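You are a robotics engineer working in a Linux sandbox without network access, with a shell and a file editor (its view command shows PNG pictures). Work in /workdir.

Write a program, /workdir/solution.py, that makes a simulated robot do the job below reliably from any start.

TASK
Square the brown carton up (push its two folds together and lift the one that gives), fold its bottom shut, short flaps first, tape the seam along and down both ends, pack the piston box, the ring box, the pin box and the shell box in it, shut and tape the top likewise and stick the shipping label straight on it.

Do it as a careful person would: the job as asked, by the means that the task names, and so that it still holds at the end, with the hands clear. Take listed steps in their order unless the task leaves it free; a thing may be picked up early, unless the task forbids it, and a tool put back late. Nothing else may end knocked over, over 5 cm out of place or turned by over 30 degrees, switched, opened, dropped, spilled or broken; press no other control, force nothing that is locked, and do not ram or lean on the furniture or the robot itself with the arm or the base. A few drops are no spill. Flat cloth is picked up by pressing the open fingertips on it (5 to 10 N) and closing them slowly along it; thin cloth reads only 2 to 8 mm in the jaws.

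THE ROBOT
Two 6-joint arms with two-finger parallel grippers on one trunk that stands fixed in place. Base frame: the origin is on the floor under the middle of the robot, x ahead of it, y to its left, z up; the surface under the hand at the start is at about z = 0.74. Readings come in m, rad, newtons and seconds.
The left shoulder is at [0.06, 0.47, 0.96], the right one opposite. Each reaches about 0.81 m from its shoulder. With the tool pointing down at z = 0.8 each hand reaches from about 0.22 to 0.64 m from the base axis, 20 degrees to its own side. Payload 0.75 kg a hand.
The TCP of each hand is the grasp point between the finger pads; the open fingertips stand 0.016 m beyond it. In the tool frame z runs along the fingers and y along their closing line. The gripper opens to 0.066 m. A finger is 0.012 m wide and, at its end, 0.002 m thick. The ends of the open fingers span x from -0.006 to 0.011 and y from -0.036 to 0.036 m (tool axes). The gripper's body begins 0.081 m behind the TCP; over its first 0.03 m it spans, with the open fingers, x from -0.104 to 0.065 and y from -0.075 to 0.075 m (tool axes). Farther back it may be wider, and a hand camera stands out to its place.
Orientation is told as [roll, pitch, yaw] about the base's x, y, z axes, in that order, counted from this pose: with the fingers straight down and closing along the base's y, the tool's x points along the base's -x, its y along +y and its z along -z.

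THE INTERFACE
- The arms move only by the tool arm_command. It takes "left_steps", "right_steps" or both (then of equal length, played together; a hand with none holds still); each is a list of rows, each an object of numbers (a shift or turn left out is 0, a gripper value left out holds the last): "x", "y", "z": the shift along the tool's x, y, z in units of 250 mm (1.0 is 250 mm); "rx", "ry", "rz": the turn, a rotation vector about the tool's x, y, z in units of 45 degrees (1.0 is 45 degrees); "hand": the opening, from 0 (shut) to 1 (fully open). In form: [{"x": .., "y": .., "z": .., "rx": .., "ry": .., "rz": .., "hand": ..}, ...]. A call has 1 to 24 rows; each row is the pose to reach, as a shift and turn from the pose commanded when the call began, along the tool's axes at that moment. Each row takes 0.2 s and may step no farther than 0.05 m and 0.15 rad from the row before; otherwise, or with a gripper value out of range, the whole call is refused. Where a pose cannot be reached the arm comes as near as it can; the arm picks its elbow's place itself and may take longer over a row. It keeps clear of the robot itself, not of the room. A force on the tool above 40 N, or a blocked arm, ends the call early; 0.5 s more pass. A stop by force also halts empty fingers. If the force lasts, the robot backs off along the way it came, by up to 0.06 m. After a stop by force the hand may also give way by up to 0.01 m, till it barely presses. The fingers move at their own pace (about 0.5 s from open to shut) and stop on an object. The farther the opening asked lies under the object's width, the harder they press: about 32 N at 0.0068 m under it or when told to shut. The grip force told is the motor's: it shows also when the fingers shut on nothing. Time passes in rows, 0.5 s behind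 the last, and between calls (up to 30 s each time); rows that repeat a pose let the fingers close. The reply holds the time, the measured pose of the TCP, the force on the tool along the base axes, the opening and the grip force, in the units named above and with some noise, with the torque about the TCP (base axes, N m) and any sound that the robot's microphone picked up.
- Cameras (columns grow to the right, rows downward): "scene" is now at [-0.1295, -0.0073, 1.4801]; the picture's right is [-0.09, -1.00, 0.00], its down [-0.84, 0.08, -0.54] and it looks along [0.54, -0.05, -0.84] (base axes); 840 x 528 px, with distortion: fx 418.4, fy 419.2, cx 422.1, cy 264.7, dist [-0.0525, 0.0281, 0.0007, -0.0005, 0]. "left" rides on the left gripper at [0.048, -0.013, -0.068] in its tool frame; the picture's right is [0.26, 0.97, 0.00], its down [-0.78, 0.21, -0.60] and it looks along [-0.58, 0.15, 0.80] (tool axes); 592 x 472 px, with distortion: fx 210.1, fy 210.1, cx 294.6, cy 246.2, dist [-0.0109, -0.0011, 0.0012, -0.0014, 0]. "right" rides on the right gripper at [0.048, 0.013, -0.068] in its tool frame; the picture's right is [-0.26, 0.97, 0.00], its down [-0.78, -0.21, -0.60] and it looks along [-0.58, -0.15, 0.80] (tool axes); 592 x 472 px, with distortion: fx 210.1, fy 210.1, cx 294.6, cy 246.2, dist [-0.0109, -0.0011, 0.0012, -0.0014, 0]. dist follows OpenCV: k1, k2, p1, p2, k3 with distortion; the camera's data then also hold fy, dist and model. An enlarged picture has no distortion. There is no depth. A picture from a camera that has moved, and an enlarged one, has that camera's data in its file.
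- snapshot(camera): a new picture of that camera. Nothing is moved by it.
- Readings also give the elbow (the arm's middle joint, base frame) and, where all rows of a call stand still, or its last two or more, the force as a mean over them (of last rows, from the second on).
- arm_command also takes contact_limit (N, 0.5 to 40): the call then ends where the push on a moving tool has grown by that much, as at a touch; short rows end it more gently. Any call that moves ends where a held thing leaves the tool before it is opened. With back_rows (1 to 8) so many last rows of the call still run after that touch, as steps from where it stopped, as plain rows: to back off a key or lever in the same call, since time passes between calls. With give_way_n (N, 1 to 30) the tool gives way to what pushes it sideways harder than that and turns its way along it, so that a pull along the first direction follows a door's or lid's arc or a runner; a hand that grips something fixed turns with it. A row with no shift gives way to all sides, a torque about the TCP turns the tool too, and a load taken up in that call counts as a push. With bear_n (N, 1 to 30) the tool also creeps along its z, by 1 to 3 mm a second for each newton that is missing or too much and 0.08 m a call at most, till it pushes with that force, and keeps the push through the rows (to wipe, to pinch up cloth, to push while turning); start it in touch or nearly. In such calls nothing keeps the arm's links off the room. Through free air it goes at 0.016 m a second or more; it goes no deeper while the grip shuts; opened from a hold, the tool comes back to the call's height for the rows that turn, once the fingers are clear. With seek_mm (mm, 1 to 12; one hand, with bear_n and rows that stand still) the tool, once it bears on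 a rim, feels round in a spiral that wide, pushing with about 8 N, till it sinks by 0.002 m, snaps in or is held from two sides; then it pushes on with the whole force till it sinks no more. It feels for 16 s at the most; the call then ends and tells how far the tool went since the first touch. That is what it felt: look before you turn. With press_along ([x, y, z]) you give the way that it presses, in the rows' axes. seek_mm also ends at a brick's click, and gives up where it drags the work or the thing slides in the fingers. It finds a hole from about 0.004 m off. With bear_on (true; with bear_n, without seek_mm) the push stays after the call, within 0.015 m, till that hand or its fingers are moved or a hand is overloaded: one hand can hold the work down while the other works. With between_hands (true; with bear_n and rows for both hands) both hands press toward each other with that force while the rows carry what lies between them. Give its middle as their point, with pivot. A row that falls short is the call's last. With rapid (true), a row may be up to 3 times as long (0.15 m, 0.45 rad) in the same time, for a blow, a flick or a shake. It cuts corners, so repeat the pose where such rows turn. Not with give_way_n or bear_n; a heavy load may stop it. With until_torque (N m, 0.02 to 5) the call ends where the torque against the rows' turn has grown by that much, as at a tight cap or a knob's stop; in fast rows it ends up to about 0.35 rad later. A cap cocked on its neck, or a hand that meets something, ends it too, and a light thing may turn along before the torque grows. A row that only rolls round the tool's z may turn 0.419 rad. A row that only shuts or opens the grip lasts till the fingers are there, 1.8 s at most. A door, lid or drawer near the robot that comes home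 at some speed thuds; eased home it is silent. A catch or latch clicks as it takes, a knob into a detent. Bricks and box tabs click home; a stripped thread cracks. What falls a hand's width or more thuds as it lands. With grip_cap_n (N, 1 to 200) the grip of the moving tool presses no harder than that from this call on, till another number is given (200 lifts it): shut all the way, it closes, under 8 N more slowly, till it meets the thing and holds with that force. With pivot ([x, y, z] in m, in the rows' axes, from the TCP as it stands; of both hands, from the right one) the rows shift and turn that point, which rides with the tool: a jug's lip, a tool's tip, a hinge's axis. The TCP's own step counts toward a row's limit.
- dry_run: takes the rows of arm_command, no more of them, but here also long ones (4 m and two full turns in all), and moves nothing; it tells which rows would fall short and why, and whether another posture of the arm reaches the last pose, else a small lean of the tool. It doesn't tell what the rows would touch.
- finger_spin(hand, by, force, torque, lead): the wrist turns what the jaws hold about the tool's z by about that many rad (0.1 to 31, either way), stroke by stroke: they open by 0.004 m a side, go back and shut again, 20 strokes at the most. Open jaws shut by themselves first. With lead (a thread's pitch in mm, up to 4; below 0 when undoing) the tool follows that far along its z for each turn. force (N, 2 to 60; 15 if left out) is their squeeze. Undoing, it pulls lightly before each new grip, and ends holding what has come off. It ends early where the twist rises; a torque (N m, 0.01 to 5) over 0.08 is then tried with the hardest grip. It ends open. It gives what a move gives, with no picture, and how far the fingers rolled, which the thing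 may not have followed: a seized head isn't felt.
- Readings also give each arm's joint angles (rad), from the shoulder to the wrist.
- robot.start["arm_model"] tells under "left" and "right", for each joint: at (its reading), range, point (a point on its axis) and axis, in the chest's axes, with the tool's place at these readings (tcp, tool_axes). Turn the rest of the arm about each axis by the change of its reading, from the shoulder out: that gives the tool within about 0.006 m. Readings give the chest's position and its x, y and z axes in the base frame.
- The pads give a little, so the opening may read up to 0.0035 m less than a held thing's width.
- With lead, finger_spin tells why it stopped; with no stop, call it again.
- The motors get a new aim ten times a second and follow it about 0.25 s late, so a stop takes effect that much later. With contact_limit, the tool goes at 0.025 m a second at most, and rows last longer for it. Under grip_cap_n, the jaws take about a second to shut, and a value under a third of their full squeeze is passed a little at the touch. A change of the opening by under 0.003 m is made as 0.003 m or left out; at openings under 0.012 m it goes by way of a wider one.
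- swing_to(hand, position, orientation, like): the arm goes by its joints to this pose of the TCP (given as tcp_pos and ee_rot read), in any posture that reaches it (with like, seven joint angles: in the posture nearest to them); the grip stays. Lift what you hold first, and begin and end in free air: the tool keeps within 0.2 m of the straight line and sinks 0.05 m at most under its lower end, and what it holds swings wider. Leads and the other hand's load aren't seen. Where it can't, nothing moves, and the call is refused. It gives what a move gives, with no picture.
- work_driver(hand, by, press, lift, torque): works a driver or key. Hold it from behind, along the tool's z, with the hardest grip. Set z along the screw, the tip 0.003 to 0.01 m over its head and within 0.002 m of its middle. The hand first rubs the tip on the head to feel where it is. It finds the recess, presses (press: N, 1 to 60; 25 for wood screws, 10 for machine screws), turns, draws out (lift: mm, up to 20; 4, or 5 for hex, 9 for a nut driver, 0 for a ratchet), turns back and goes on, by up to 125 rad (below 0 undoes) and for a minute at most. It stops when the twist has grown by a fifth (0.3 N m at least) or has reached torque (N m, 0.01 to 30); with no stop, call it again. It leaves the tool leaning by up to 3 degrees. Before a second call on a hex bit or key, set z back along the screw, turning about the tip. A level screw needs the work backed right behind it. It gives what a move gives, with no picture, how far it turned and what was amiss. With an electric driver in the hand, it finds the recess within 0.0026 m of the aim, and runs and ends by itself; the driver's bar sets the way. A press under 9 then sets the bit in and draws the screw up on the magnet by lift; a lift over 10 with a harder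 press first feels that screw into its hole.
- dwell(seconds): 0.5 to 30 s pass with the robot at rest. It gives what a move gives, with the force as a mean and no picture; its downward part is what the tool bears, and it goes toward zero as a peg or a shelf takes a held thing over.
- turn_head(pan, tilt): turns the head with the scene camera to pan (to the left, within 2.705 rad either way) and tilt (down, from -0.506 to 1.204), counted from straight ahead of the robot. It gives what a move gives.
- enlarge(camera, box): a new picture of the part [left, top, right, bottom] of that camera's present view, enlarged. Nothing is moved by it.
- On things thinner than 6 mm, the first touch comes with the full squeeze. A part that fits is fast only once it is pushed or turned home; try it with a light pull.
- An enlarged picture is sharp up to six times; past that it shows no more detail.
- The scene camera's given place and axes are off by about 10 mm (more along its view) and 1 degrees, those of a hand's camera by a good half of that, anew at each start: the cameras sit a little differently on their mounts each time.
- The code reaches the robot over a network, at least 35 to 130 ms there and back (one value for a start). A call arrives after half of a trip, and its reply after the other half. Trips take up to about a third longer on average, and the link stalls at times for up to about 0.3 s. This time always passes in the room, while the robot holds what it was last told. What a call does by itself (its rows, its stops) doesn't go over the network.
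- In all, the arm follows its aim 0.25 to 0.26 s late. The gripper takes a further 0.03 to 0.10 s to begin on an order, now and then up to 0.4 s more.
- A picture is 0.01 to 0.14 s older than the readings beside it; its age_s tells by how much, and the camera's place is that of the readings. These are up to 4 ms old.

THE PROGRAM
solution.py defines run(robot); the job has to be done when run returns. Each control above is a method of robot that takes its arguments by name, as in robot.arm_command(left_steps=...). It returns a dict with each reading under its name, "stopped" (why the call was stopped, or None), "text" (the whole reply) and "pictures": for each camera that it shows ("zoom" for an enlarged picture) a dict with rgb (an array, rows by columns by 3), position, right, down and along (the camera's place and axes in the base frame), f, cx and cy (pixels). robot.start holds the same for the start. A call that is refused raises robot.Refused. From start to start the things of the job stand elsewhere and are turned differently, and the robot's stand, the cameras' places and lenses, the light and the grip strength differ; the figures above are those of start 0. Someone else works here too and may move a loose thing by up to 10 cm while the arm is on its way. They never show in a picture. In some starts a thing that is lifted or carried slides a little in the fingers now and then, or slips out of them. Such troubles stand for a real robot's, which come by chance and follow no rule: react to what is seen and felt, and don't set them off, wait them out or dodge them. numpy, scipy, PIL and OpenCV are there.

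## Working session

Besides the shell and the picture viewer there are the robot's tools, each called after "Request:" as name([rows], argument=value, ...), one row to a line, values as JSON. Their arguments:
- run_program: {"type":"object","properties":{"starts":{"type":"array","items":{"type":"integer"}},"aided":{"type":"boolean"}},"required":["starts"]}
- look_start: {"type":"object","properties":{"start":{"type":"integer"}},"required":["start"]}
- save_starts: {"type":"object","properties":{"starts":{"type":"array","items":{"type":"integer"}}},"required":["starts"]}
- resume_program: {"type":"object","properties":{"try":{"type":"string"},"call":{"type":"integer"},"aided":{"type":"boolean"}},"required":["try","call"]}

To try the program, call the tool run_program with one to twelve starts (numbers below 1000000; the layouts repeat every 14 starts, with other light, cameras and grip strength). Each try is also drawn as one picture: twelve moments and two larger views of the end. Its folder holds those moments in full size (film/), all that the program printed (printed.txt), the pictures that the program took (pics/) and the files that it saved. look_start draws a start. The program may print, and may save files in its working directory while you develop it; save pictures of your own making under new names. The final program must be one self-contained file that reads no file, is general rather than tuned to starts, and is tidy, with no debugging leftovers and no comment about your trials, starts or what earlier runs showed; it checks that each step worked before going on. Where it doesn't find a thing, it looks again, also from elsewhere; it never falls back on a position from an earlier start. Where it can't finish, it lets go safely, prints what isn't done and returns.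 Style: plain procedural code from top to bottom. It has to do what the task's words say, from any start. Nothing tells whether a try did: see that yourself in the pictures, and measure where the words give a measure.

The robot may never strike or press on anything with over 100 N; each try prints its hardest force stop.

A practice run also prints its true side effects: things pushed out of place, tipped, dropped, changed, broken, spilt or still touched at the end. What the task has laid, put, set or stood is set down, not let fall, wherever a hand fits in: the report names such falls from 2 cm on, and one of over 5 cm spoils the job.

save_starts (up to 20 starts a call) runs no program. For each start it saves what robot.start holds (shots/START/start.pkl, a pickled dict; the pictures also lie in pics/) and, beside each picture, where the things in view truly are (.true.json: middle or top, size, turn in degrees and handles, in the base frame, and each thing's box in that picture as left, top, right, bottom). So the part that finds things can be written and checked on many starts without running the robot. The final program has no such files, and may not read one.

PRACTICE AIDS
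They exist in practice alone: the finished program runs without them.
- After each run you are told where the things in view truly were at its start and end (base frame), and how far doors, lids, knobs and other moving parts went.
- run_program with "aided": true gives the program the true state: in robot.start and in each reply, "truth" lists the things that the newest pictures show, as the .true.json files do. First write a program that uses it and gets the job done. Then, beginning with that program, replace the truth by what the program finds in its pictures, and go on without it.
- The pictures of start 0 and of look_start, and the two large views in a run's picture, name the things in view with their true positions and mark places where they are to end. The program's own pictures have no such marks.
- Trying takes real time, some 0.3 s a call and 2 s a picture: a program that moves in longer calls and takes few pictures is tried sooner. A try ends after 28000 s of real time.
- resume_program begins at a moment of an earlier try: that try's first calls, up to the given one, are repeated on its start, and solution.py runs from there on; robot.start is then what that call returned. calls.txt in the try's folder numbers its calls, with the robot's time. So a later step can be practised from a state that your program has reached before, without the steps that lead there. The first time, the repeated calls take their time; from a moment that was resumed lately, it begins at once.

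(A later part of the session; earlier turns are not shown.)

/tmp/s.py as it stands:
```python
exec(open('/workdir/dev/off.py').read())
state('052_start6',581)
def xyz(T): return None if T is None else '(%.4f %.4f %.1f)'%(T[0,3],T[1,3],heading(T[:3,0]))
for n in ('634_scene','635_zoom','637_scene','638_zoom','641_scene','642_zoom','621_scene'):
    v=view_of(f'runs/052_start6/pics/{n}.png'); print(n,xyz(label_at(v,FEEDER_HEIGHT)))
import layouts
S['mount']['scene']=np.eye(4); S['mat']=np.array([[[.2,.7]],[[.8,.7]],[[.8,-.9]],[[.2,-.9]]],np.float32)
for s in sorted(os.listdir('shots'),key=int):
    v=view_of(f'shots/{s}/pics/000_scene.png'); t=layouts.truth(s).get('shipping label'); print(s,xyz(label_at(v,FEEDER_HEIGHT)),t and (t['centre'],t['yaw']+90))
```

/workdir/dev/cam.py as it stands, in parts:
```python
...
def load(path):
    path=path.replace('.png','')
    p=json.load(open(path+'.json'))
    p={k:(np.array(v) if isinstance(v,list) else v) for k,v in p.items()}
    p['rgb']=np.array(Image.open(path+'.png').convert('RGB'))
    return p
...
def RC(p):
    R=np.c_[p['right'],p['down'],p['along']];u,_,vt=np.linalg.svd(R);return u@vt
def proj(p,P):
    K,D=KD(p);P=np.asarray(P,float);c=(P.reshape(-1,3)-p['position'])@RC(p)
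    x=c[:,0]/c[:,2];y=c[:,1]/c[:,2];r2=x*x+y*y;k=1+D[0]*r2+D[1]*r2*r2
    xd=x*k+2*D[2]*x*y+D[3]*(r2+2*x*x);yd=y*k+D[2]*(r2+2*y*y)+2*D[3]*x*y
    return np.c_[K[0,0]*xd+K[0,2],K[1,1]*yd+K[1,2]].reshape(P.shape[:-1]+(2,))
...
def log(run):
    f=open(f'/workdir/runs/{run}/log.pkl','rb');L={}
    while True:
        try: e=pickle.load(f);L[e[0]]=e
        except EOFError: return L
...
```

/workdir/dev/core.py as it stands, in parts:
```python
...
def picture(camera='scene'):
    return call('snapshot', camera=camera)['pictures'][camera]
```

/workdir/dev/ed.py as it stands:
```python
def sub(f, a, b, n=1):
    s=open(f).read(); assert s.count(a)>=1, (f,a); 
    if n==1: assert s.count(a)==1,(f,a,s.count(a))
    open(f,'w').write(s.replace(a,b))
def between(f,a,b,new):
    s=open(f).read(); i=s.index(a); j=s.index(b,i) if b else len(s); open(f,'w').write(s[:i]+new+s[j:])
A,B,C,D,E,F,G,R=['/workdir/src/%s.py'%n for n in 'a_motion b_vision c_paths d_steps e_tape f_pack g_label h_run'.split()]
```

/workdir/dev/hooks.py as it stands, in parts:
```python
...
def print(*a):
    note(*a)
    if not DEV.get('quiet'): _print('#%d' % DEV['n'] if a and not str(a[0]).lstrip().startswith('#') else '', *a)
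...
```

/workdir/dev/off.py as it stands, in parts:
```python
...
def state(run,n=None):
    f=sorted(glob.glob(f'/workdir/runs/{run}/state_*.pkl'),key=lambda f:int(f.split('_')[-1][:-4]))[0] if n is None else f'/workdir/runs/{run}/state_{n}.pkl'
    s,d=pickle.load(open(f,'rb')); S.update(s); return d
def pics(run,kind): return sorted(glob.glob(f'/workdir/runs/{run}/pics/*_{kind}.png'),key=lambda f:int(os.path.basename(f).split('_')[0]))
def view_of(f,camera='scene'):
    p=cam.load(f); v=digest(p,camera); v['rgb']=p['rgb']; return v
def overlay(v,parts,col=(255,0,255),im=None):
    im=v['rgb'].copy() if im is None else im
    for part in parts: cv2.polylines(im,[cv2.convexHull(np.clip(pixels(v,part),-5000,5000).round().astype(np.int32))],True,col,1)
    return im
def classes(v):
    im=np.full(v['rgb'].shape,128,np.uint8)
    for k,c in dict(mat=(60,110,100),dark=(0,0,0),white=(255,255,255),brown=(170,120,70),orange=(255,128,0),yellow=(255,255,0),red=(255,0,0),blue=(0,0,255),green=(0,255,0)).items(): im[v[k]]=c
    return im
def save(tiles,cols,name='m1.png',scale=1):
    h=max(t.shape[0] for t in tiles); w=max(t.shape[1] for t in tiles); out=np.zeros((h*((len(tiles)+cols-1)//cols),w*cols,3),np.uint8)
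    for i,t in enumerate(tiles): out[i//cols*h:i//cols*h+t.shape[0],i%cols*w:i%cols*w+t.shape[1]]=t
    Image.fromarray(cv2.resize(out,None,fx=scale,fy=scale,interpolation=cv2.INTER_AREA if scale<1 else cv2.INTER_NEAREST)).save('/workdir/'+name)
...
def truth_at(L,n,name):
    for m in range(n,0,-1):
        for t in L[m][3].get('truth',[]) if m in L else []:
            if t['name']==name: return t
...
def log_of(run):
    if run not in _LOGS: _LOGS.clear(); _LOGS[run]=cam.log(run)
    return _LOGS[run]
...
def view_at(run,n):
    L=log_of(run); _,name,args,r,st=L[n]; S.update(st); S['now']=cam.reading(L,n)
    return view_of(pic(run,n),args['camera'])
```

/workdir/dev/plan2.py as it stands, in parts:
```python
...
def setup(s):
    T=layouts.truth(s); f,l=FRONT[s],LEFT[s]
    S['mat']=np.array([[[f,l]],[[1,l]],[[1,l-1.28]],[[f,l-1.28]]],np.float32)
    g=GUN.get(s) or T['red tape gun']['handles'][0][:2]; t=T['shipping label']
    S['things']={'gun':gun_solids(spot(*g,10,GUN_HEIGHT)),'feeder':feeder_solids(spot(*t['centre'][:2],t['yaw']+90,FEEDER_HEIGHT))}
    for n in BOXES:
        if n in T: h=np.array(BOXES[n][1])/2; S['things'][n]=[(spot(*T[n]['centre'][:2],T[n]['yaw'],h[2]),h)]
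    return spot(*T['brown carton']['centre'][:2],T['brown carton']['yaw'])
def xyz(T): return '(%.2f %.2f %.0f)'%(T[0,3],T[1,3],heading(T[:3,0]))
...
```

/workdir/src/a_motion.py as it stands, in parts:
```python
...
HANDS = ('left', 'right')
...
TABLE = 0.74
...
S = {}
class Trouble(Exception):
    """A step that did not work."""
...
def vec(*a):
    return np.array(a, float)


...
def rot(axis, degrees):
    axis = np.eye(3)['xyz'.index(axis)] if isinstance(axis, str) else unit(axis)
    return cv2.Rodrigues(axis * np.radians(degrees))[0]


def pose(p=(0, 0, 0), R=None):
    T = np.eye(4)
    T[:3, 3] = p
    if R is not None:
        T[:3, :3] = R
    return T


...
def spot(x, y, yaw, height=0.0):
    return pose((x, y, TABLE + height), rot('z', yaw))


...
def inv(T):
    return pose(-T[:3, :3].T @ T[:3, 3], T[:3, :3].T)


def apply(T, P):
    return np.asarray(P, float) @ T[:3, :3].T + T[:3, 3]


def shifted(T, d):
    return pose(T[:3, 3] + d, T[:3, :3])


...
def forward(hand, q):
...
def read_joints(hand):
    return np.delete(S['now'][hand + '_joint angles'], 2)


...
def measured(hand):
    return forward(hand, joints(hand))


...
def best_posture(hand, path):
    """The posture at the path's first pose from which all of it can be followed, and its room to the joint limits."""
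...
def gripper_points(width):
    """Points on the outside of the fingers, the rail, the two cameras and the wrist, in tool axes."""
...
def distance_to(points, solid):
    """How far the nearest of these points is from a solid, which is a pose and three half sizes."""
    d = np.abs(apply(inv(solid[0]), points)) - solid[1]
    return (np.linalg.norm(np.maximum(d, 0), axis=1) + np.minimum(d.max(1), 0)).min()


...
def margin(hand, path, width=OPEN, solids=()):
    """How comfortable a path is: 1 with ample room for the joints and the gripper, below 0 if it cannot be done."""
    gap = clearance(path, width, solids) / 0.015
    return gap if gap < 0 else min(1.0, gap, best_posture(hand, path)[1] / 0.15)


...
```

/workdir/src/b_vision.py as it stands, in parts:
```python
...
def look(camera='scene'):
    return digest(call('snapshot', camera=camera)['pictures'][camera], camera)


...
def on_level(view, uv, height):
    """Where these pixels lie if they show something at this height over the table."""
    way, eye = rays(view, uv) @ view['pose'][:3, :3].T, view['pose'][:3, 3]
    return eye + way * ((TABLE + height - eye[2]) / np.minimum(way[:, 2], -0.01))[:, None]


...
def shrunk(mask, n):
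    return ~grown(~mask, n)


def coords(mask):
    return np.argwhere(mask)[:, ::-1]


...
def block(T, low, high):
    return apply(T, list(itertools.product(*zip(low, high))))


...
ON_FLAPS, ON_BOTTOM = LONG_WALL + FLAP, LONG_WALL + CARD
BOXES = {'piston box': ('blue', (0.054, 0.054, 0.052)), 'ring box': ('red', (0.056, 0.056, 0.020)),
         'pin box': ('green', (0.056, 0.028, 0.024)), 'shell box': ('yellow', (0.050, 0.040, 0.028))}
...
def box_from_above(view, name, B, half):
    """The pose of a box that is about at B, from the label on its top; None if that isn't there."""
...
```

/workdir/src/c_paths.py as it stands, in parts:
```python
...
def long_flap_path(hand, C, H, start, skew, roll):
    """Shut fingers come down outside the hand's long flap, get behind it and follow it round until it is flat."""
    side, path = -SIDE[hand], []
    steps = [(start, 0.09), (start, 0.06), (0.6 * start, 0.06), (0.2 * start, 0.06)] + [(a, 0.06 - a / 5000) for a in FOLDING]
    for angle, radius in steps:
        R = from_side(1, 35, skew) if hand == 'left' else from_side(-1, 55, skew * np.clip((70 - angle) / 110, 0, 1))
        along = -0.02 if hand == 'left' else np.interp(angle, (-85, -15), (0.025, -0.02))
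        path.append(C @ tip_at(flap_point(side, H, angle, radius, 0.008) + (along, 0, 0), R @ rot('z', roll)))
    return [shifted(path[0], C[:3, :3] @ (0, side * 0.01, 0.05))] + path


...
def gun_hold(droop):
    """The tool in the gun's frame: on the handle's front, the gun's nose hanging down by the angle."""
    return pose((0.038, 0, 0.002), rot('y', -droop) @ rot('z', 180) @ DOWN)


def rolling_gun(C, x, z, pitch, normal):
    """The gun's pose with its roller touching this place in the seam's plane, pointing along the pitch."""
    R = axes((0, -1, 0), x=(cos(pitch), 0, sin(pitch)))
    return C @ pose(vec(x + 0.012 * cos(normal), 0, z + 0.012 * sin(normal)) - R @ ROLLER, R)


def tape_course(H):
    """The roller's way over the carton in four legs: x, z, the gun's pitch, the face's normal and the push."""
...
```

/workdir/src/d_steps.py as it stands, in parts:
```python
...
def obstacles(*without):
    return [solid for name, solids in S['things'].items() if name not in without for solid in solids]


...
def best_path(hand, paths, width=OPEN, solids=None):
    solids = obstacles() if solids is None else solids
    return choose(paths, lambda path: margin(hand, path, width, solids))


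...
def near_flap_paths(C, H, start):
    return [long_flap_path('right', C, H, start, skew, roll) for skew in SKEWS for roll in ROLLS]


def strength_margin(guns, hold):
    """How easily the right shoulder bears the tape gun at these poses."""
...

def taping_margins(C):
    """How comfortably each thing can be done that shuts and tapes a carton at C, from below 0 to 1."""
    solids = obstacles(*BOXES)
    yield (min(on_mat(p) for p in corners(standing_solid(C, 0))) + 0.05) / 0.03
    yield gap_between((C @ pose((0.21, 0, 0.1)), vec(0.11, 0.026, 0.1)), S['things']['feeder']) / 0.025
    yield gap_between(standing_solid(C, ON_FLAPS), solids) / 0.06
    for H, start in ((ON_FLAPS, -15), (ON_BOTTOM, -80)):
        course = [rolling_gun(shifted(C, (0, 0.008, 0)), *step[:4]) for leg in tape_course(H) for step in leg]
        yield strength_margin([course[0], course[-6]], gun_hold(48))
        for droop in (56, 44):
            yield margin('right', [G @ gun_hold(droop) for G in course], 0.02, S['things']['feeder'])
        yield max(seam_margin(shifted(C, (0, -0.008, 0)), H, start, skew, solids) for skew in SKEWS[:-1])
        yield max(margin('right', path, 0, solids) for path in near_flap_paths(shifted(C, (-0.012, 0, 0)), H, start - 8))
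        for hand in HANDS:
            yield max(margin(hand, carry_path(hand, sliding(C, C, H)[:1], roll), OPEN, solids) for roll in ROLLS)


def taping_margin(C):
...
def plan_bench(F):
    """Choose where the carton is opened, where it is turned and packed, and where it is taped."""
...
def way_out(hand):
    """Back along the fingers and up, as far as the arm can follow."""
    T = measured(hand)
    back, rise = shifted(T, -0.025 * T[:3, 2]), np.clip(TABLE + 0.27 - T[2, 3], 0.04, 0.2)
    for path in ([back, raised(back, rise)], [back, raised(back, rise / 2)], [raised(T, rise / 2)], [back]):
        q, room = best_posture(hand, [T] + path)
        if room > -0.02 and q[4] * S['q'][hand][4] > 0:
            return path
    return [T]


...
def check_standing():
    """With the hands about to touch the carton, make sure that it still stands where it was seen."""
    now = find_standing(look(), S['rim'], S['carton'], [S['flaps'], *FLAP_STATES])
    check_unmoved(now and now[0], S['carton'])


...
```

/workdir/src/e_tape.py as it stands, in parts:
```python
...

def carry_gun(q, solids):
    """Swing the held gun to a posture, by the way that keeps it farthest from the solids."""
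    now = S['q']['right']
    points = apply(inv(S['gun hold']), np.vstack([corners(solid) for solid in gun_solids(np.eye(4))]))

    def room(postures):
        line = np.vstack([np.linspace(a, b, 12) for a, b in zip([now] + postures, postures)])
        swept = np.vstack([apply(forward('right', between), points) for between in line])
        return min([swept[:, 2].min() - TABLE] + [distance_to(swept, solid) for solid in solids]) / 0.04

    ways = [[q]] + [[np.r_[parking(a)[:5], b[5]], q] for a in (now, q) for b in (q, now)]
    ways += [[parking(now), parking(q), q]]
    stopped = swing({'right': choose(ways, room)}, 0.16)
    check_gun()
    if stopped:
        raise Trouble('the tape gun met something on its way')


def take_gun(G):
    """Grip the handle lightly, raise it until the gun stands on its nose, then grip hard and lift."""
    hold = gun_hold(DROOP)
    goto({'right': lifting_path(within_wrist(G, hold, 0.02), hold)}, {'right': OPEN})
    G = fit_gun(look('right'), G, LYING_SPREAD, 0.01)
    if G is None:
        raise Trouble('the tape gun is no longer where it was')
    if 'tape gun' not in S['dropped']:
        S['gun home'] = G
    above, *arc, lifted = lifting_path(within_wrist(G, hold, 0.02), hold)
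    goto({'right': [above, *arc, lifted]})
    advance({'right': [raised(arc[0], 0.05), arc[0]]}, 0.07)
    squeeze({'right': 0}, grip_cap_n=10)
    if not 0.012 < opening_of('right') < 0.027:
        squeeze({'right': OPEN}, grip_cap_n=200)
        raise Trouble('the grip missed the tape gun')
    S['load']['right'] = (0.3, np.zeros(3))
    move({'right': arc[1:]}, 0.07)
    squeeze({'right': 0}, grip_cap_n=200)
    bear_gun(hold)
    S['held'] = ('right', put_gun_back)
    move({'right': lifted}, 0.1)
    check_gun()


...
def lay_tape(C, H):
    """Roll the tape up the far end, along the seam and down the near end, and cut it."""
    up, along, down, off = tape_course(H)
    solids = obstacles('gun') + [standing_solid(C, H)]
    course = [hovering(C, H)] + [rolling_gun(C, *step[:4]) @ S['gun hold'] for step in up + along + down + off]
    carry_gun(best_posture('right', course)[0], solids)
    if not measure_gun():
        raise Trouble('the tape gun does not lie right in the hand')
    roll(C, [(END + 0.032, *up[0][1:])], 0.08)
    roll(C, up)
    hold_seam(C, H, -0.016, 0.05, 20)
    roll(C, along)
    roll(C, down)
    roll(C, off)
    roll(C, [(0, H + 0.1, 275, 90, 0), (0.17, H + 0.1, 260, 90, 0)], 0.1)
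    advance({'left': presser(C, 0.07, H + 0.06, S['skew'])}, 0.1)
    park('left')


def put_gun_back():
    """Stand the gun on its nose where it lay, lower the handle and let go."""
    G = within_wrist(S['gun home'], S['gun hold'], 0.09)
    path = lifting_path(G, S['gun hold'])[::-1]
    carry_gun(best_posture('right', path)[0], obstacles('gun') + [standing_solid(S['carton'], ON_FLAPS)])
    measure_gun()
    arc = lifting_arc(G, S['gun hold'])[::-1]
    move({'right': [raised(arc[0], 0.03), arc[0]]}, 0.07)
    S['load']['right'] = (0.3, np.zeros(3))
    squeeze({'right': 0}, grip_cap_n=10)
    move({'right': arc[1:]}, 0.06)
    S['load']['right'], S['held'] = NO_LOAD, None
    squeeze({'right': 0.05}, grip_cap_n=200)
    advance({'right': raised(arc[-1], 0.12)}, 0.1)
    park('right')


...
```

```bash
cd /workdir && cat > /tmp/p.py <<'EOF'
exec(open('/workdir/dev/ed.py').read())
sub(C,"""        along = -0.02 if hand == 'left' else np.interp(angle, (-85, -15), (0.025, -0.02))
""","""        along = 0.01 if hand == 'right' and radius > 0.06 and angle < -45 else -0.02
""")
sub(E,'''def carry_gun(q, solids):
    """Swing the held gun to a posture, by the way that keeps it farthest from the solids."""
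    now = S['q']['right']
''','''def carry_gun(path, solids):
    """Swing the held gun to the start of the hand's path, by the way that keeps it farthest from the solids."""
    now, q = S['q']['right'], best_posture('right', path)[0]
    if q is None:
        raise Trouble('the right arm cannot reach')
''')
sub(E,"carry_gun(best_posture('right', course)[0], solids)","carry_gun(course, solids)")
sub(E,"carry_gun(best_posture('right', path)[0], obstacles","carry_gun(path, obstacles")
sub(D,"""        course = [rolling_gun(shifted(C, (0, 0.008, 0)), *step[:4]) for leg in tape_course(H) for step in leg]
        yield strength_margin([course[0], course[-6]], gun_hold(48))
        for droop in (56, 44):
            yield margin('right', [G @ gun_hold(droop) for G in course], 0.02, S['things']['feeder'])
""","""        yield from rolling_margins(shifted(C, (0, 0.008, 0)), H)
""")
sub(D,'''def taping_margins(C):''','''def rolling_margins(C, H):
    course = [rolling_gun(C, *step[:4]) for leg in tape_course(H) for step in leg]
    yield strength_margin([course[0], course[-6]], gun_hold(48))
    for droop in (56, 44):
        yield margin('right', [G @ gun_hold(droop) for G in course], 0.02, S['things']['feeder'])


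def taping_margins(C):''')
sub(E,"""    take_gun(G)
    check_standing()
    lay_tape""","""    if min(rolling_margins(S['carton'], S['rim'])) < 0:
        raise Trouble('the carton has shifted out of reach of the tape gun')
    take_gun(G)
    check_standing()
    lay_tape""")
sub(D,"""    back, rise = shifted(T, -0.025 * T[:3, 2]), np.clip(TABLE + 0.27 - T[2, 3], 0.04, 0.2)
""","""    height = 0.42 if S['held'] == (hand, put_gun_back) else 0.27
    back, rise = shifted(T, -0.025 * T[:3, 2]), np.clip(TABLE + height - T[2, 3], 0.04, 0.2)
""")
EOF
python /tmp/p.py; cat > dev/t1.py <<'EOF'
exec(open('/workdir/dev/plan2.py').read().split("if __name__")[0])
for s in map(int,sys.argv[1:]):
    F=setup(s); t0=time.time()
    try:
        plan_bench(F); C=S['taping']; p=best_path('right',near_flap_paths(C,ON_BOTTOM,-88),0,obstacles(*BOXES))
        slab=(pose((-0.325, 0, 0.536)), vec(0.5, 1.0, 0.3))
        print(s,'tape',xyz(C),'%.0fs'%(time.time()-t0),'slab',np.round([distance_to(apply(T,gripper_points(0)),slab)*1000 for T in p[1:3]]),'min %.1f'%taping_margin(C),
          [np.round(min(rolling_margins(C@pose((a,b,0),rot('z',c)),ON_BOTTOM)),1).item() for a,b,c in ((0,0,-3),(0,.01,-3),(-.01,.01,-3),(-.017,.005,-9))],flush=True)
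    except Trouble as e: print(s,'TROUBLE',e)
EOF
(python dev/t1.py 0 1 3 5 6 > /tmp/a.txt & python dev/t1.py 8 9 11 12 > /tmp/b.txt; wait); cat /tmp/a.txt /tmp/b.txt
cat > dev/t2.py <<'EOF'
exec(open('/workdir/dev/off.py').read())
run='065_start53'; state(run); L=log_of(run); tiles=[]
for n in range(86,101):
    _,nm,args,r,st=L[n]
    if nm=='snapshot' and args['camera']!='scene':
        v=view_at(run,n); t=truth_at(L,n,'ring box'); half=np.array(BOXES['ring box'][1])/2; Bx=spot(*t['centre'][:2],t['yaw'],half[2])
        print(n,box_from_above(v,'ring box',Bx,half) is not None); tiles+= [overlay(v,[block(Bx,-half,half)]),classes(v)]
save(tiles[:4],2)
EOF
python dev/t2.py
```

```text
0 tape (0.40 -0.15 -49) 16s slab [37. 36.] min 0.8 [0.6, 0.3, 0.1, -60.0]
1 tape (0.35 -0.18 -52) 6s slab [27. 30.] min 1.0 [1.0, 1.0, 0.8, -60.0]
3 tape (0.37 -0.15 -46) 0s slab [37. 36.] min 1.0 [1.0, 0.9, 0.7, -60.0]
5 tape (0.35 -0.17 -49) 6s slab [32. 32.] min 1.0 [1.0, 1.0, 0.8, -60.0]
6 tape (0.35 -0.17 -52) 3s slab [28. 31.] min 1.0 [0.8, 0.5, 0.3, -60.0]
8 tape (0.34 -0.18 -55) 17s slab [17. 18.] min 0.9 [0.8, 0.6, 0.4, -60.0]
9 tape (0.35 -0.15 -49) 65s slab [32. 32.] min 0.9 [0.7, 0.5, 0.3, -60.0]
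11 tape (0.37 -0.15 -49) 32s slab [38. 37.] min 0.7 [0.7, 0.5, 0.2, -60.0]
12 tape (0.35 -0.12 -43) 43s slab [37. 35.] min 0.6 [0.7, 0.5, 0.2, -60.0]
93 False
100 False
```

View /workdir/m1.png

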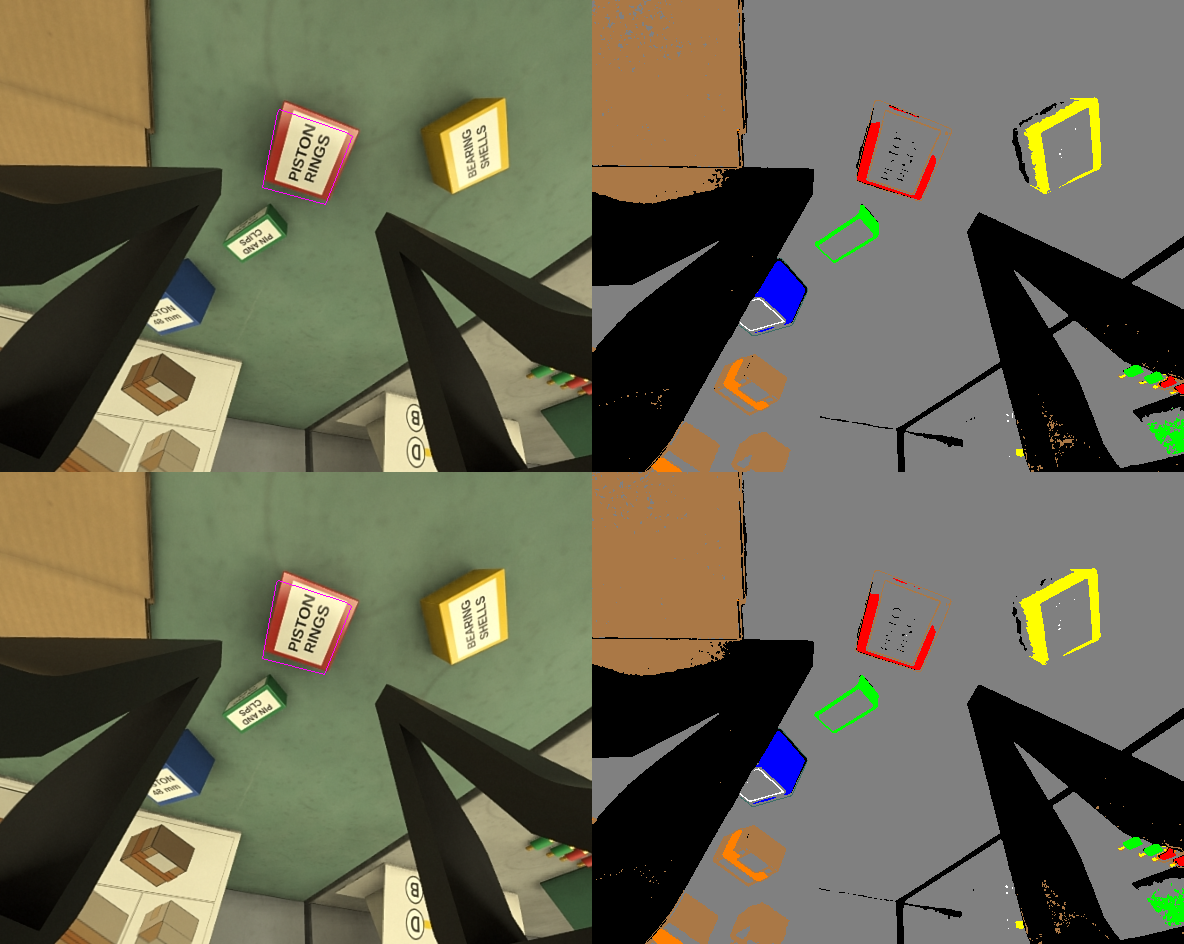

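Request:
save_starts(starts=[1000,1001,1002,1003,1004,1005,1006,1007,1008,1009,1010,1011,1012,1013,1014,1015,1016,1017,1018,1019])

```text
shots/1000: start.pkl, pics/000_scene.true.json, pics/000_right.true.json, pics/000_left.true.json
shots/1001: start.pkl, pics/000_scene.true.json, pics/000_right.true.json, pics/000_left.true.json
shots/1002: start.pkl, pics/000_scene.true.json, pics/000_right.true.json, pics/000_left.true.json
shots/1003: start.pkl, pics/000_scene.true.json, pics/000_right.true.json, pics/000_left.true.json
shots/1004: start.pkl, pics/000_scene.true.json, pics/000_right.true.json, pics/000_left.true.json
shots/1005: start.pkl, pics/000_scene.true.json, pics/000_right.true.json, pics/000_left.true.json
shots/1006: start.pkl, pics/000_scene.true.json, pics/000_right.true.json, pics/000_left.true.json
shots/1007: start.pkl, pics/000_scene.true.json, pics/000_right.true.json, pics/000_left.true.json
shots/1008: start.pkl, pics/000_scene.true.json, pics/000_right.true.json, pics/000_left.true.json
shots/1009: start.pkl, pics/000_scene.true.json, pics/000_right.true.json, pics/000_left.true.json
shots/1010: start.pkl, pics/000_scene.true.json, pics/000_right.true.json, pics/000_left.true.json
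shots/1011: start.pkl, pics/000_scene.true.json, pics/000_right.true.json, pics/000_left.true.json
shots/1012: start.pkl, pics/000_scene.true.json, pics/000_right.true.json, pics/000_left.true.json
shots/1013: start.pkl, pics/000_scene.true.json, pics/000_right.true.json, pics/000_left.true.json
shots/1014: start.pkl, pics/000_scene.true.json, pics/000_right.true.json, pics/000_left.true.json
shots/1015: start.pkl, pics/000_scene.true.json, pics/000_right.true.json, pics/000_left.true.json
shots/1016: start.pkl, pics/000_scene.true.json, pics/000_right.true.json, pics/000_left.true.json
shots/1017: start.pkl, pics/000_scene.true.json, pics/000_right.true.json, pics/000_left.true.json
shots/1018: start.pkl, pics/000_scene.true.json, pics/000_right.true.json, pics/000_left.true.json
shots/1019: start.pkl, pics/000_scene.true.json, pics/000_right.true.json, pics/000_left.true.json
```

Request:
save_starts(starts=[1020,1021,1022,1023,1024,1025,1026,1027,1028,1029,1030,1031,1032,1033,1034,1035,1036,1037,1038,1039])

```text
shots/1020: start.pkl, pics/000_scene.true.json, pics/000_right.true.json, pics/000_left.true.json
shots/1021: start.pkl, pics/000_scene.true.json, pics/000_right.true.json, pics/000_left.true.json
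shots/1022: start.pkl, pics/000_scene.true.json, pics/000_right.true.json, pics/000_left.true.json
shots/1023: start.pkl, pics/000_scene.true.json, pics/000_right.true.json, pics/000_left.true.json
shots/1024: start.pkl, pics/000_scene.true.json, pics/000_right.true.json, pics/000_left.true.json
shots/1025: start.pkl, pics/000_scene.true.json, pics/000_right.true.json, pics/000_left.true.json
shots/1026: start.pkl, pics/000_scene.true.json, pics/000_right.true.json, pics/000_left.true.json
shots/1027: start.pkl, pics/000_scene.true.json, pics/000_right.true.json, pics/000_left.true.json
shots/1028: start.pkl, pics/000_scene.true.json, pics/000_right.true.json, pics/000_left.true.json
shots/1029: start.pkl, pics/000_scene.true.json, pics/000_right.true.json, pics/000_left.true.json
shots/1030: start.pkl, pics/000_scene.true.json, pics/000_right.true.json, pics/000_left.true.json
shots/1031: start.pkl, pics/000_scene.true.json, pics/000_right.true.json, pics/000_left.true.json
shots/1032: start.pkl, pics/000_scene.true.json, pics/000_right.true.json, pics/000_left.true.json
shots/1033: start.pkl, pics/000_scene.true.json, pics/000_right.true.json, pics/000_left.true.json
shots/1034: start.pkl, pics/000_scene.true.json, pics/000_right.true.json, pics/000_left.true.json
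shots/1035: start.pkl, pics/000_scene.true.json, pics/000_right.true.json, pics/000_left.true.json
shots/1036: start.pkl, pics/000_scene.true.json, pics/000_right.true.json, pics/000_left.true.json
shots/1037: start.pkl, pics/000_scene.true.json, pics/000_right.true.json, pics/000_left.true.json
shots/1038: start.pkl, pics/000_scene.true.json, pics/000_right.true.json, pics/000_left.true.json
shots/1039: start.pkl, pics/000_scene.true.json, pics/000_right.true.json, pics/000_left.true.json
```

Request:
save_starts(starts=[1040,1041,1042,1043,1044,1045,1046,1047,1048,1049,1050,1051,1052,1053,1054,1055,1056,1057,1058,1059])

```text
shots/1040: start.pkl, pics/000_scene.true.json, pics/000_right.true.json, pics/000_left.true.json
shots/1041: start.pkl, pics/000_scene.true.json, pics/000_right.true.json, pics/000_left.true.json
shots/1042: start.pkl, pics/000_scene.true.json, pics/000_right.true.json, pics/000_left.true.json
shots/1043: start.pkl, pics/000_scene.true.json, pics/000_right.true.json, pics/000_left.true.json
shots/1044: start.pkl, pics/000_scene.true.json, pics/000_right.true.json, pics/000_left.true.json
shots/1045: start.pkl, pics/000_scene.true.json, pics/000_right.true.json, pics/000_left.true.json
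shots/1046: start.pkl, pics/000_scene.true.json, pics/000_right.true.json, pics/000_left.true.json
shots/1047: start.pkl, pics/000_scene.true.json, pics/000_right.true.json, pics/000_left.true.json
shots/1048: start.pkl, pics/000_scene.true.json, pics/000_right.true.json, pics/000_left.true.json
shots/1049: start.pkl, pics/000_scene.true.json, pics/000_right.true.json, pics/000_left.true.json
shots/1050: start.pkl, pics/000_scene.true.json, pics/000_right.true.json, pics/000_left.true.json
shots/1051: start.pkl, pics/000_scene.true.json, pics/000_right.true.json, pics/000_left.true.json
shots/1052: start.pkl, pics/000_scene.true.json, pics/000_right.true.json, pics/000_left.true.json
shots/1053: start.pkl, pics/000_scene.true.json, pics/000_right.true.json, pics/000_left.true.json
shots/1054: start.pkl, pics/000_scene.true.json, pics/000_right.true.json, pics/000_left.true.json
shots/1055: start.pkl, pics/000_scene.true.json, pics/000_right.true.json, pics/000_left.true.json
shots/1056: start.pkl, pics/000_scene.true.json, pics/000_right.true.json, pics/000_left.true.json
shots/1057: start.pkl, pics/000_scene.true.json, pics/000_right.true.json, pics/000_left.true.json
shots/1058: start.pkl, pics/000_scene.true.json, pics/000_right.true.json, pics/000_left.true.json
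shots/1059: start.pkl, pics/000_scene.true.json, pics/000_right.true.json, pics/000_left.true.json
```

```bash
cd /workdir && cat > dev/t1.py <<'EOF'
exec(open('/workdir/dev/off.py').read())
rows=[]; tiles=[]
for d in sorted(glob.glob('/workdir/shots/*'),key=lambda d:int(d.split('/')[-1])):
    for camn in ('scene','left','right'):
        p=cam.load(d+'/pics/000_%s.png'%camn)
        c=np.log(cv2.GaussianBlur(p['rgb'].astype(np.float32),(0,0),0.6)+8); t=np.dstack([c[...,0]-c[...,1],c[...,2]-c[...,1],c[...,1]])
        G=np.array([(x,y,TABLE) for x in np.arange(.3,.72,.005) for y in np.arange(-.4,.36,.005)])
        loc=(G-p['position'])@cam.RC(p); G=G[loc[:,2]>0.5*np.hypot(loc[:,0],loc[:,1])]
        uv=cam.proj(p,G).round().astype(int); uv=uv[(uv>=0).all(1)&(uv<p['rgb'].shape[1::-1]).all(1)]
        s=t[uv[:,1],uv[:,0]]; n0=len(s); s=s[(s[:,0]<0.03)&(s[:,2]>4.0)]
        m=np.median(s,0); k=(np.abs(s[:,:2]-m[:2])<0.05).all(1)
        rows.append((int(d.split('/')[-1]),camn,*m,k.sum()/n0,k.mean(),n0,p['rgb']))
A=np.array([r[2:8] for r in rows],float); print(len(A)); print(np.percentile(A,[0,1,5,25,50,75,95,99,100],axis=0))
ext=set()
for j in range(3): o=np.argsort(A[:,j]); ext|=set(o[:2])|set(o[-2:])
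for i in sorted(ext): print(rows[i][:2],A[i]); tiles.append(cv2.resize(rows[i][8],(400,290)))
save(tiles,4)
S3=A[:,:3].reshape(-1,3,3); print('between cameras of a start',(S3-S3.mean(1,keepdims=True)).std((0,1)),'between starts',S3.mean(1).std(0))
EOF
python dev/t1.py
```

```text
222
[[   -0.272    -0.2       4.29      0.041     0.628   606.   ]
 [   -0.215    -0.189     4.679     0.205     0.735  2463.71 ]
 [   -0.2      -0.172     4.755     0.314     0.761  6964.35 ]
 [   -0.168    -0.145     4.873     0.377     0.824 10420.75 ]
 [   -0.153    -0.119     4.943     0.428     0.873 12546.   ]
 [   -0.129    -0.09      5.012     0.509     0.906 12768.   ]
 [   -0.094    -0.055     5.135     0.563     0.947 12768.   ]
 [   -0.058    -0.033     5.202     0.628     0.968 12768.   ]
 [   -0.02     -0.028     5.317     0.647     0.98  12768.   ]]
(8, 'left') [   -0.152    -0.108     5.266     0.469     0.824 12007.   ]
(1013, 'scene') [   -0.02     -0.2       4.785     0.538     0.976 12768.   ]
(1022, 'left') [  -0.174   -0.029    4.952    0.409    0.776 8106.   ]
(1033, 'right') [   -0.058    -0.193     4.901     0.399     0.97  12564.   ]
(1044, 'left') [   -0.272    -0.028     4.879     0.509     0.941 11008.   ]
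(1049, 'right') [   -0.038    -0.168     4.985     0.347     0.98  12645.   ]
(1051, 'right') [ -0.158  -0.094   4.29    0.041   0.735 606.   ]
(1052, 'right') [   -0.157    -0.077     5.317     0.452     0.784 12085.   ]
(1055, 'right') [   -0.228    -0.068     4.945     0.42      0.805 11186.   ]
(1059, 'scene') [   -0.136    -0.074     4.654     0.41      0.83  12768.   ]
between cameras of a start [0.021 0.015 0.084] between starts [0.026 0.034 0.089]
```

View /workdir/m1.png

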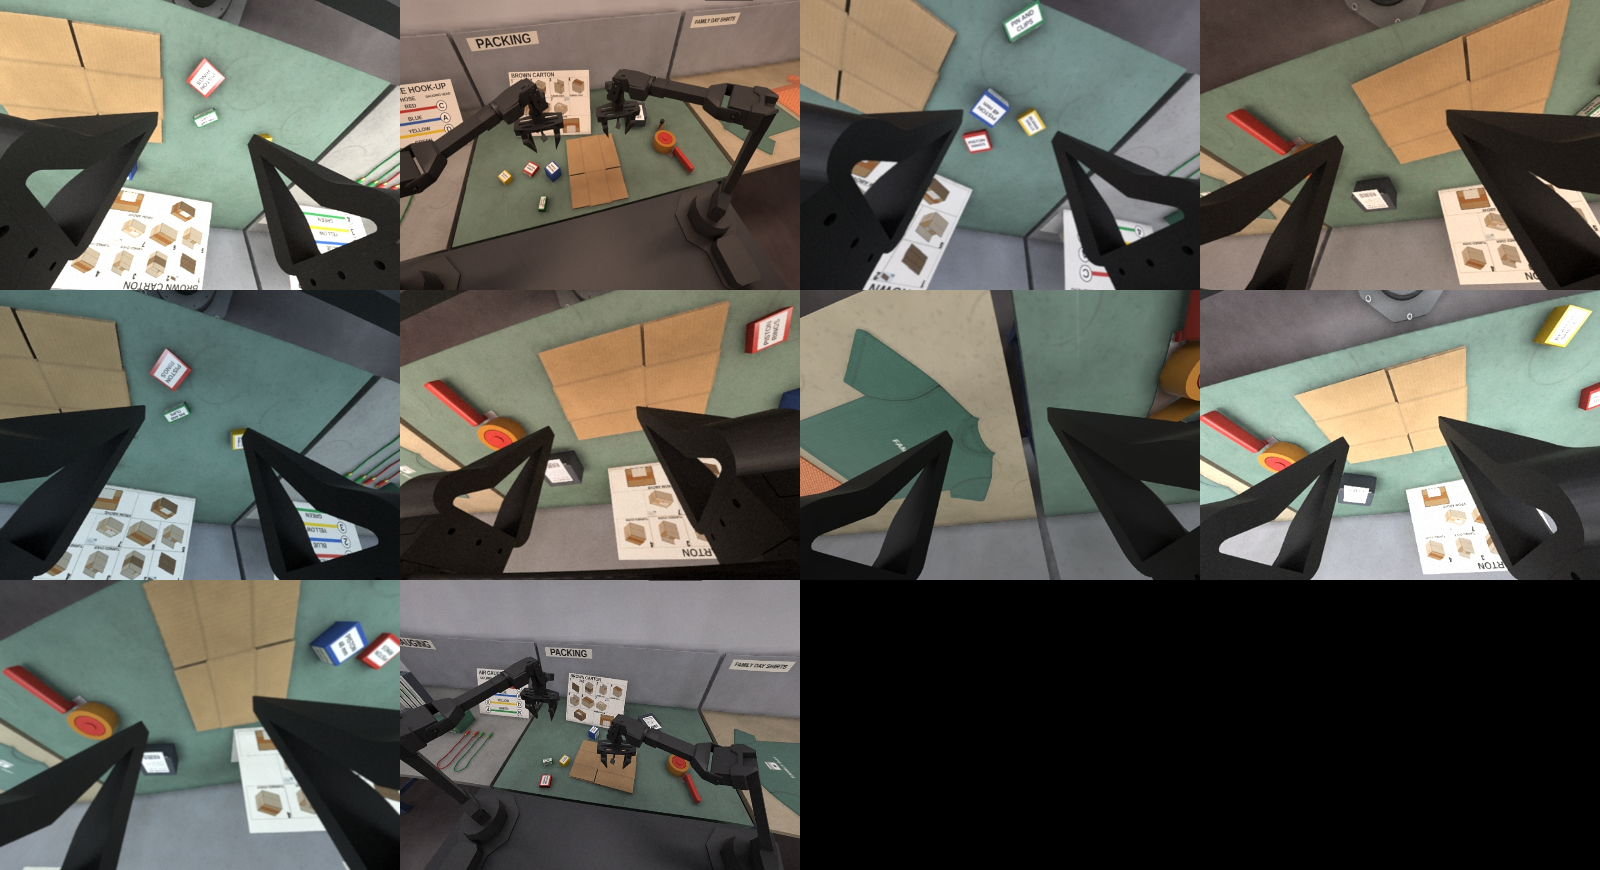

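```bash
cd /workdir && cat > /tmp/p.py <<'EOF'
exec(open('/workdir/dev/ed.py').read())
between(B,"def tints(rgb, camera):","def look(camera='scene'):",'''def first_tint(view, t):
    """The mat's colour, as the most common greenish one where the picture shows the middle of the bench."""
    uv = coords(np.ones(np.array(t.shape[:2]) // 4, bool)) * 4
    bench = (np.abs(on_level(view, uv, 0)[:, :2] - (0.5, 0)) < (0.22, 0.4)).all(1)
    seen = t[uv[bench, 1], uv[bench, 0]]
    seen = seen[(seen[:, 0] < 0.06) & (seen[:, 0] + seen[:, 1] < -0.14) & (seen[:, 2] > 4.2)]
    if len(seen) < 200:
        raise Trouble('the bench is not in sight')
    return np.median(seen, axis=0)


def tints(view, rgb):
    """Red and blue against green, and brightness, as logarithms counted from the colour of the green mat."""
    c = np.log(cv2.GaussianBlur(rgb.astype(np.float32), (0, 0), 0.6) + 8)
    t = np.dstack([c[..., 0] - c[..., 1], c[..., 2] - c[..., 1], c[..., 1]])
    camera = view['camera']
    if camera not in S['mat tint']:
        S['mat tint'][camera] = [first_tint(view, t)] * 2
    mat = (np.abs(t[..., :2] - S['mat tint'][camera][0][:2]) < (0.08, 0.1)).all(2) & (t[..., 2] > 4.2)
    if mat.mean() > 0.03:
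        S['mat tint'][camera][1] = np.median(t[mat], axis=0)
    return (t - S['mat tint'][camera][1]).transpose(2, 0, 1)


def digest(picture, camera):
    """A picture's lens, its camera's true pose and its masks of colours."""
    left, _, right = np.linalg.svd(np.c_[picture['right'], picture['down'], picture['along']])
    given = pose(picture['position'], left @ right)
    arm = measured(camera) @ inv(forward(camera, read_joints(camera))) if camera in HANDS else np.eye(4)
    view = dict(
        camera=camera, pose=arm @ given @ S['mount'][camera], dist=np.array(picture.get('dist', np.zeros(5)), float),
        K=np.array([[picture['f'], 0, picture['cx']], [0, picture.get('fy', picture['f']), picture['cy']], [0, 0, 1.0]]))
    red, blue, light = tints(view, picture['rgb'])
    burnt = (picture['rgb'][..., 1] > 243) & (blue > -0.05)
    pale = burnt | (np.abs(red - 0.17) < 0.12) & (np.abs(blue - 0.09) < 0.14) & (light > -0.2)
    return dict(
        view, light=light, foreign=np.maximum(np.hypot(red, blue) / 0.44, np.maximum(-light / 1.1, light / 0.9)),
        mat=(np.abs(red) < 0.08) & (np.abs(blue) < 0.08) & (light > -0.55) & (light < 0.45),
        brown=(red > 0.27) & (red < 0.5) & (blue < np.where(light < -0.8, -0.03, -0.1)) & (blue > -0.42) & (light > -1.9),
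        orange=(red > 0.44) & (red < 0.85) & (blue < -0.42) & (light > -1.0),
        yellow=(red > 0.1) & (red < 0.44) & (blue < -0.48) & (light > -0.4),
        warm=red - blue > np.where(light > 0.15, 0.24, 0.45), vivid=red - blue > 0.58,
        pink=(red > 0.55) & (blue > -0.4), red=(red > 0.8) & (blue > -0.4),
        blue=(blue > 0.35) & (red < 0.05), green=(red < -0.16) & (blue < 0.05),
        pale=pale, white=burnt | pale & (light > 0.3), dark=light < -0.55)


''')
EOF
cat dev/ed.py; python /tmp/p.py; grep -n "def look" src/b_vision.py
python - <<'EOF'
import re
s=open('/workdir/dev/off.py').read()
s=s.replace("s,d=pickle.load(open(f,'rb')); S.update(s); return d","s,d=pickle.load(open(f,'rb')); S.update(s); S['mat tint']={k:v if isinstance(v,list) else [v,v] for k,v in S['mat tint'].items()}; return d")
open('/workdir/dev/off.py','w').write(s)
EOF
cat > dev/t1.py <<'EOF'
exec(open('/workdir/dev/off.py').read())
import json
state('065_start53'); S['mount']=dict.fromkeys(S['mount'],np.eye(4)); S['offset']=dict.fromkeys(HANDS,np.zeros(6)); tiles=[]; sh=[]
for d in sorted(glob.glob('/workdir/shots/1???')):
    S['now']=pickle.load(open(d+'/start.pkl','rb')); S['mat tint']={}
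    for camn in ('scene','left','right'):
        try: v=view_of(d+'/pics/000_%s.png'%camn,camn)
        except Trouble: print(d,camn,'no bench'); continue
        g=cv2.cvtColor(v['rgb'],cv2.COLOR_RGB2GRAY).astype(np.float32); m=shrunk(v['mat'],3)
        e=np.percentile(np.hypot(cv2.Sobel(g,cv2.CV_32F,1,0),cv2.Sobel(g,cv2.CV_32F,0,1)),99.8)/np.exp(S['mat tint'][camn][1][2])
        sh.append((int(d[-4:]),camn,e,(g-cv2.GaussianBlur(g,(0,0),2))[m].std(),S['mat tint'][camn][1][2],*S['mat tint'][camn][1][:2]))
        if (d[-4:],camn) in (('1013','scene'),('1044','left'),('1052','right'),('1049','right')): tiles+=[cv2.resize(v['rgb'],(480,340)),cv2.resize(classes(v),(480,340))]
for camn in ('scene','left','right'):
    for j,nm in ((2,'sharp'),(3,'noise'),(4,'bright'),(5,'red'),(6,'blue')):
        o=sorted([x for x in sh if x[1]==camn],key=lambda x:x[j]); print(camn,nm,' '.join('%d:%.2f'%(x[0],x[j]) for x in o[:2]+o[len(o)//2:len(o)//2+1]+o[-2:]))
state('065_start53'); S['mat tint']={}; L=log_of('065_start53')
for n in sorted(L):
    if L[n][1]=='snapshot' and L[n][2]['camera'] not in S['mat tint']: view_at('065_start53',n)
print(S['mat tint']); v=view_at('065_start53',93); tiles+=[cv2.resize(v['rgb'],(480,340)),cv2.resize(classes(v),(480,340))]
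t=truth_at(L,93,'ring box'); half=np.array(BOXES['ring box'][1])/2; print(box_from_above(v,'ring box',spot(*t['centre'][:2],t['yaw'],half[2]),half) is not None)
save(tiles,4,scale=0.8)
EOF
python dev/t1.py
```

```text
def sub(f, a, b, n=1):
    s=open(f).read(); assert s.count(a)>=1, (f,a); 
    if n==1: assert s.count(a)==1,(f,a,s.count(a))
    open(f,'w').write(s.replace(a,b))
def between(f,a,b,new):
    s=open(f).read(); i=s.index(a); j=s.index(b,i) if b else len(s); open(f,'w').write(s[:i]+new+s[j:])
A,B,C,D,E,F,G,R=['/workdir/src/%s.py'%n for n in 'a_motion b_vision c_paths d_steps e_tape f_pack g_label h_run'.split()]
52:def look(camera='scene'):
56:def look_closely(view, point, radius):
/workdir/shots/1051 right no bench
scene sharp 1057:3.44 1007:3.52 1033:4.48 1000:5.81 1042:5.83
scene noise 1006:1.32 1013:1.40 1020:1.85 1058:2.63 1023:2.64
scene bright 1059:4.66 1042:4.66 1052:4.88 1009:5.12 1021:5.16
scene red 1025:-0.21 1031:-0.21 1010:-0.15 1021:-0.10 1013:-0.02
scene blue 1013:-0.20 1047:-0.18 1011:-0.12 1042:-0.04 1031:-0.03
left sharp 1009:2.78 1022:3.09 1038:4.12 1000:5.85 1042:5.97
left noise 1004:1.03 1042:1.13 1044:1.62 1030:2.49 1021:2.50
left bright 1028:4.66 1051:4.76 1041:4.95 1009:5.09 1016:5.16
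left red 1044:-0.27 1023:-0.21 1030:-0.14 1049:-0.08 1003:-0.05
left blue 1006:-0.17 1007:-0.17 1012:-0.12 1022:-0.03 1044:-0.03
right sharp 1016:2.49 1038:2.77 1041:3.66 1022:5.01 1025:5.50
right noise 1031:1.04 1056:1.08 1011:1.63 1052:2.63 1041:2.73
right bright 1019:4.75 1025:4.78 1046:4.94 1003:5.18 1052:5.31
right red 1055:-0.23 1042:-0.20 1026:-0.15 1033:-0.05 1049:-0.04
right blue 1033:-0.19 1018:-0.19 1011:-0.12 1042:-0.04 1022:-0.04
{'scene': [array([-0.153, -0.122,  4.779], dtype=float32), array([-0.158, -0.121,  4.769], dtype=float32)], 'left': [array([-0.137, -0.294,  4.935], dtype=float32), array([-0.137, -0.295,  4.926], dtype=float32)], 'right': [array([-0.132, -0.124,  4.779], dtype=float32), array([-0.131, -0.123,  4.785], dtype=float32)]}
True
```

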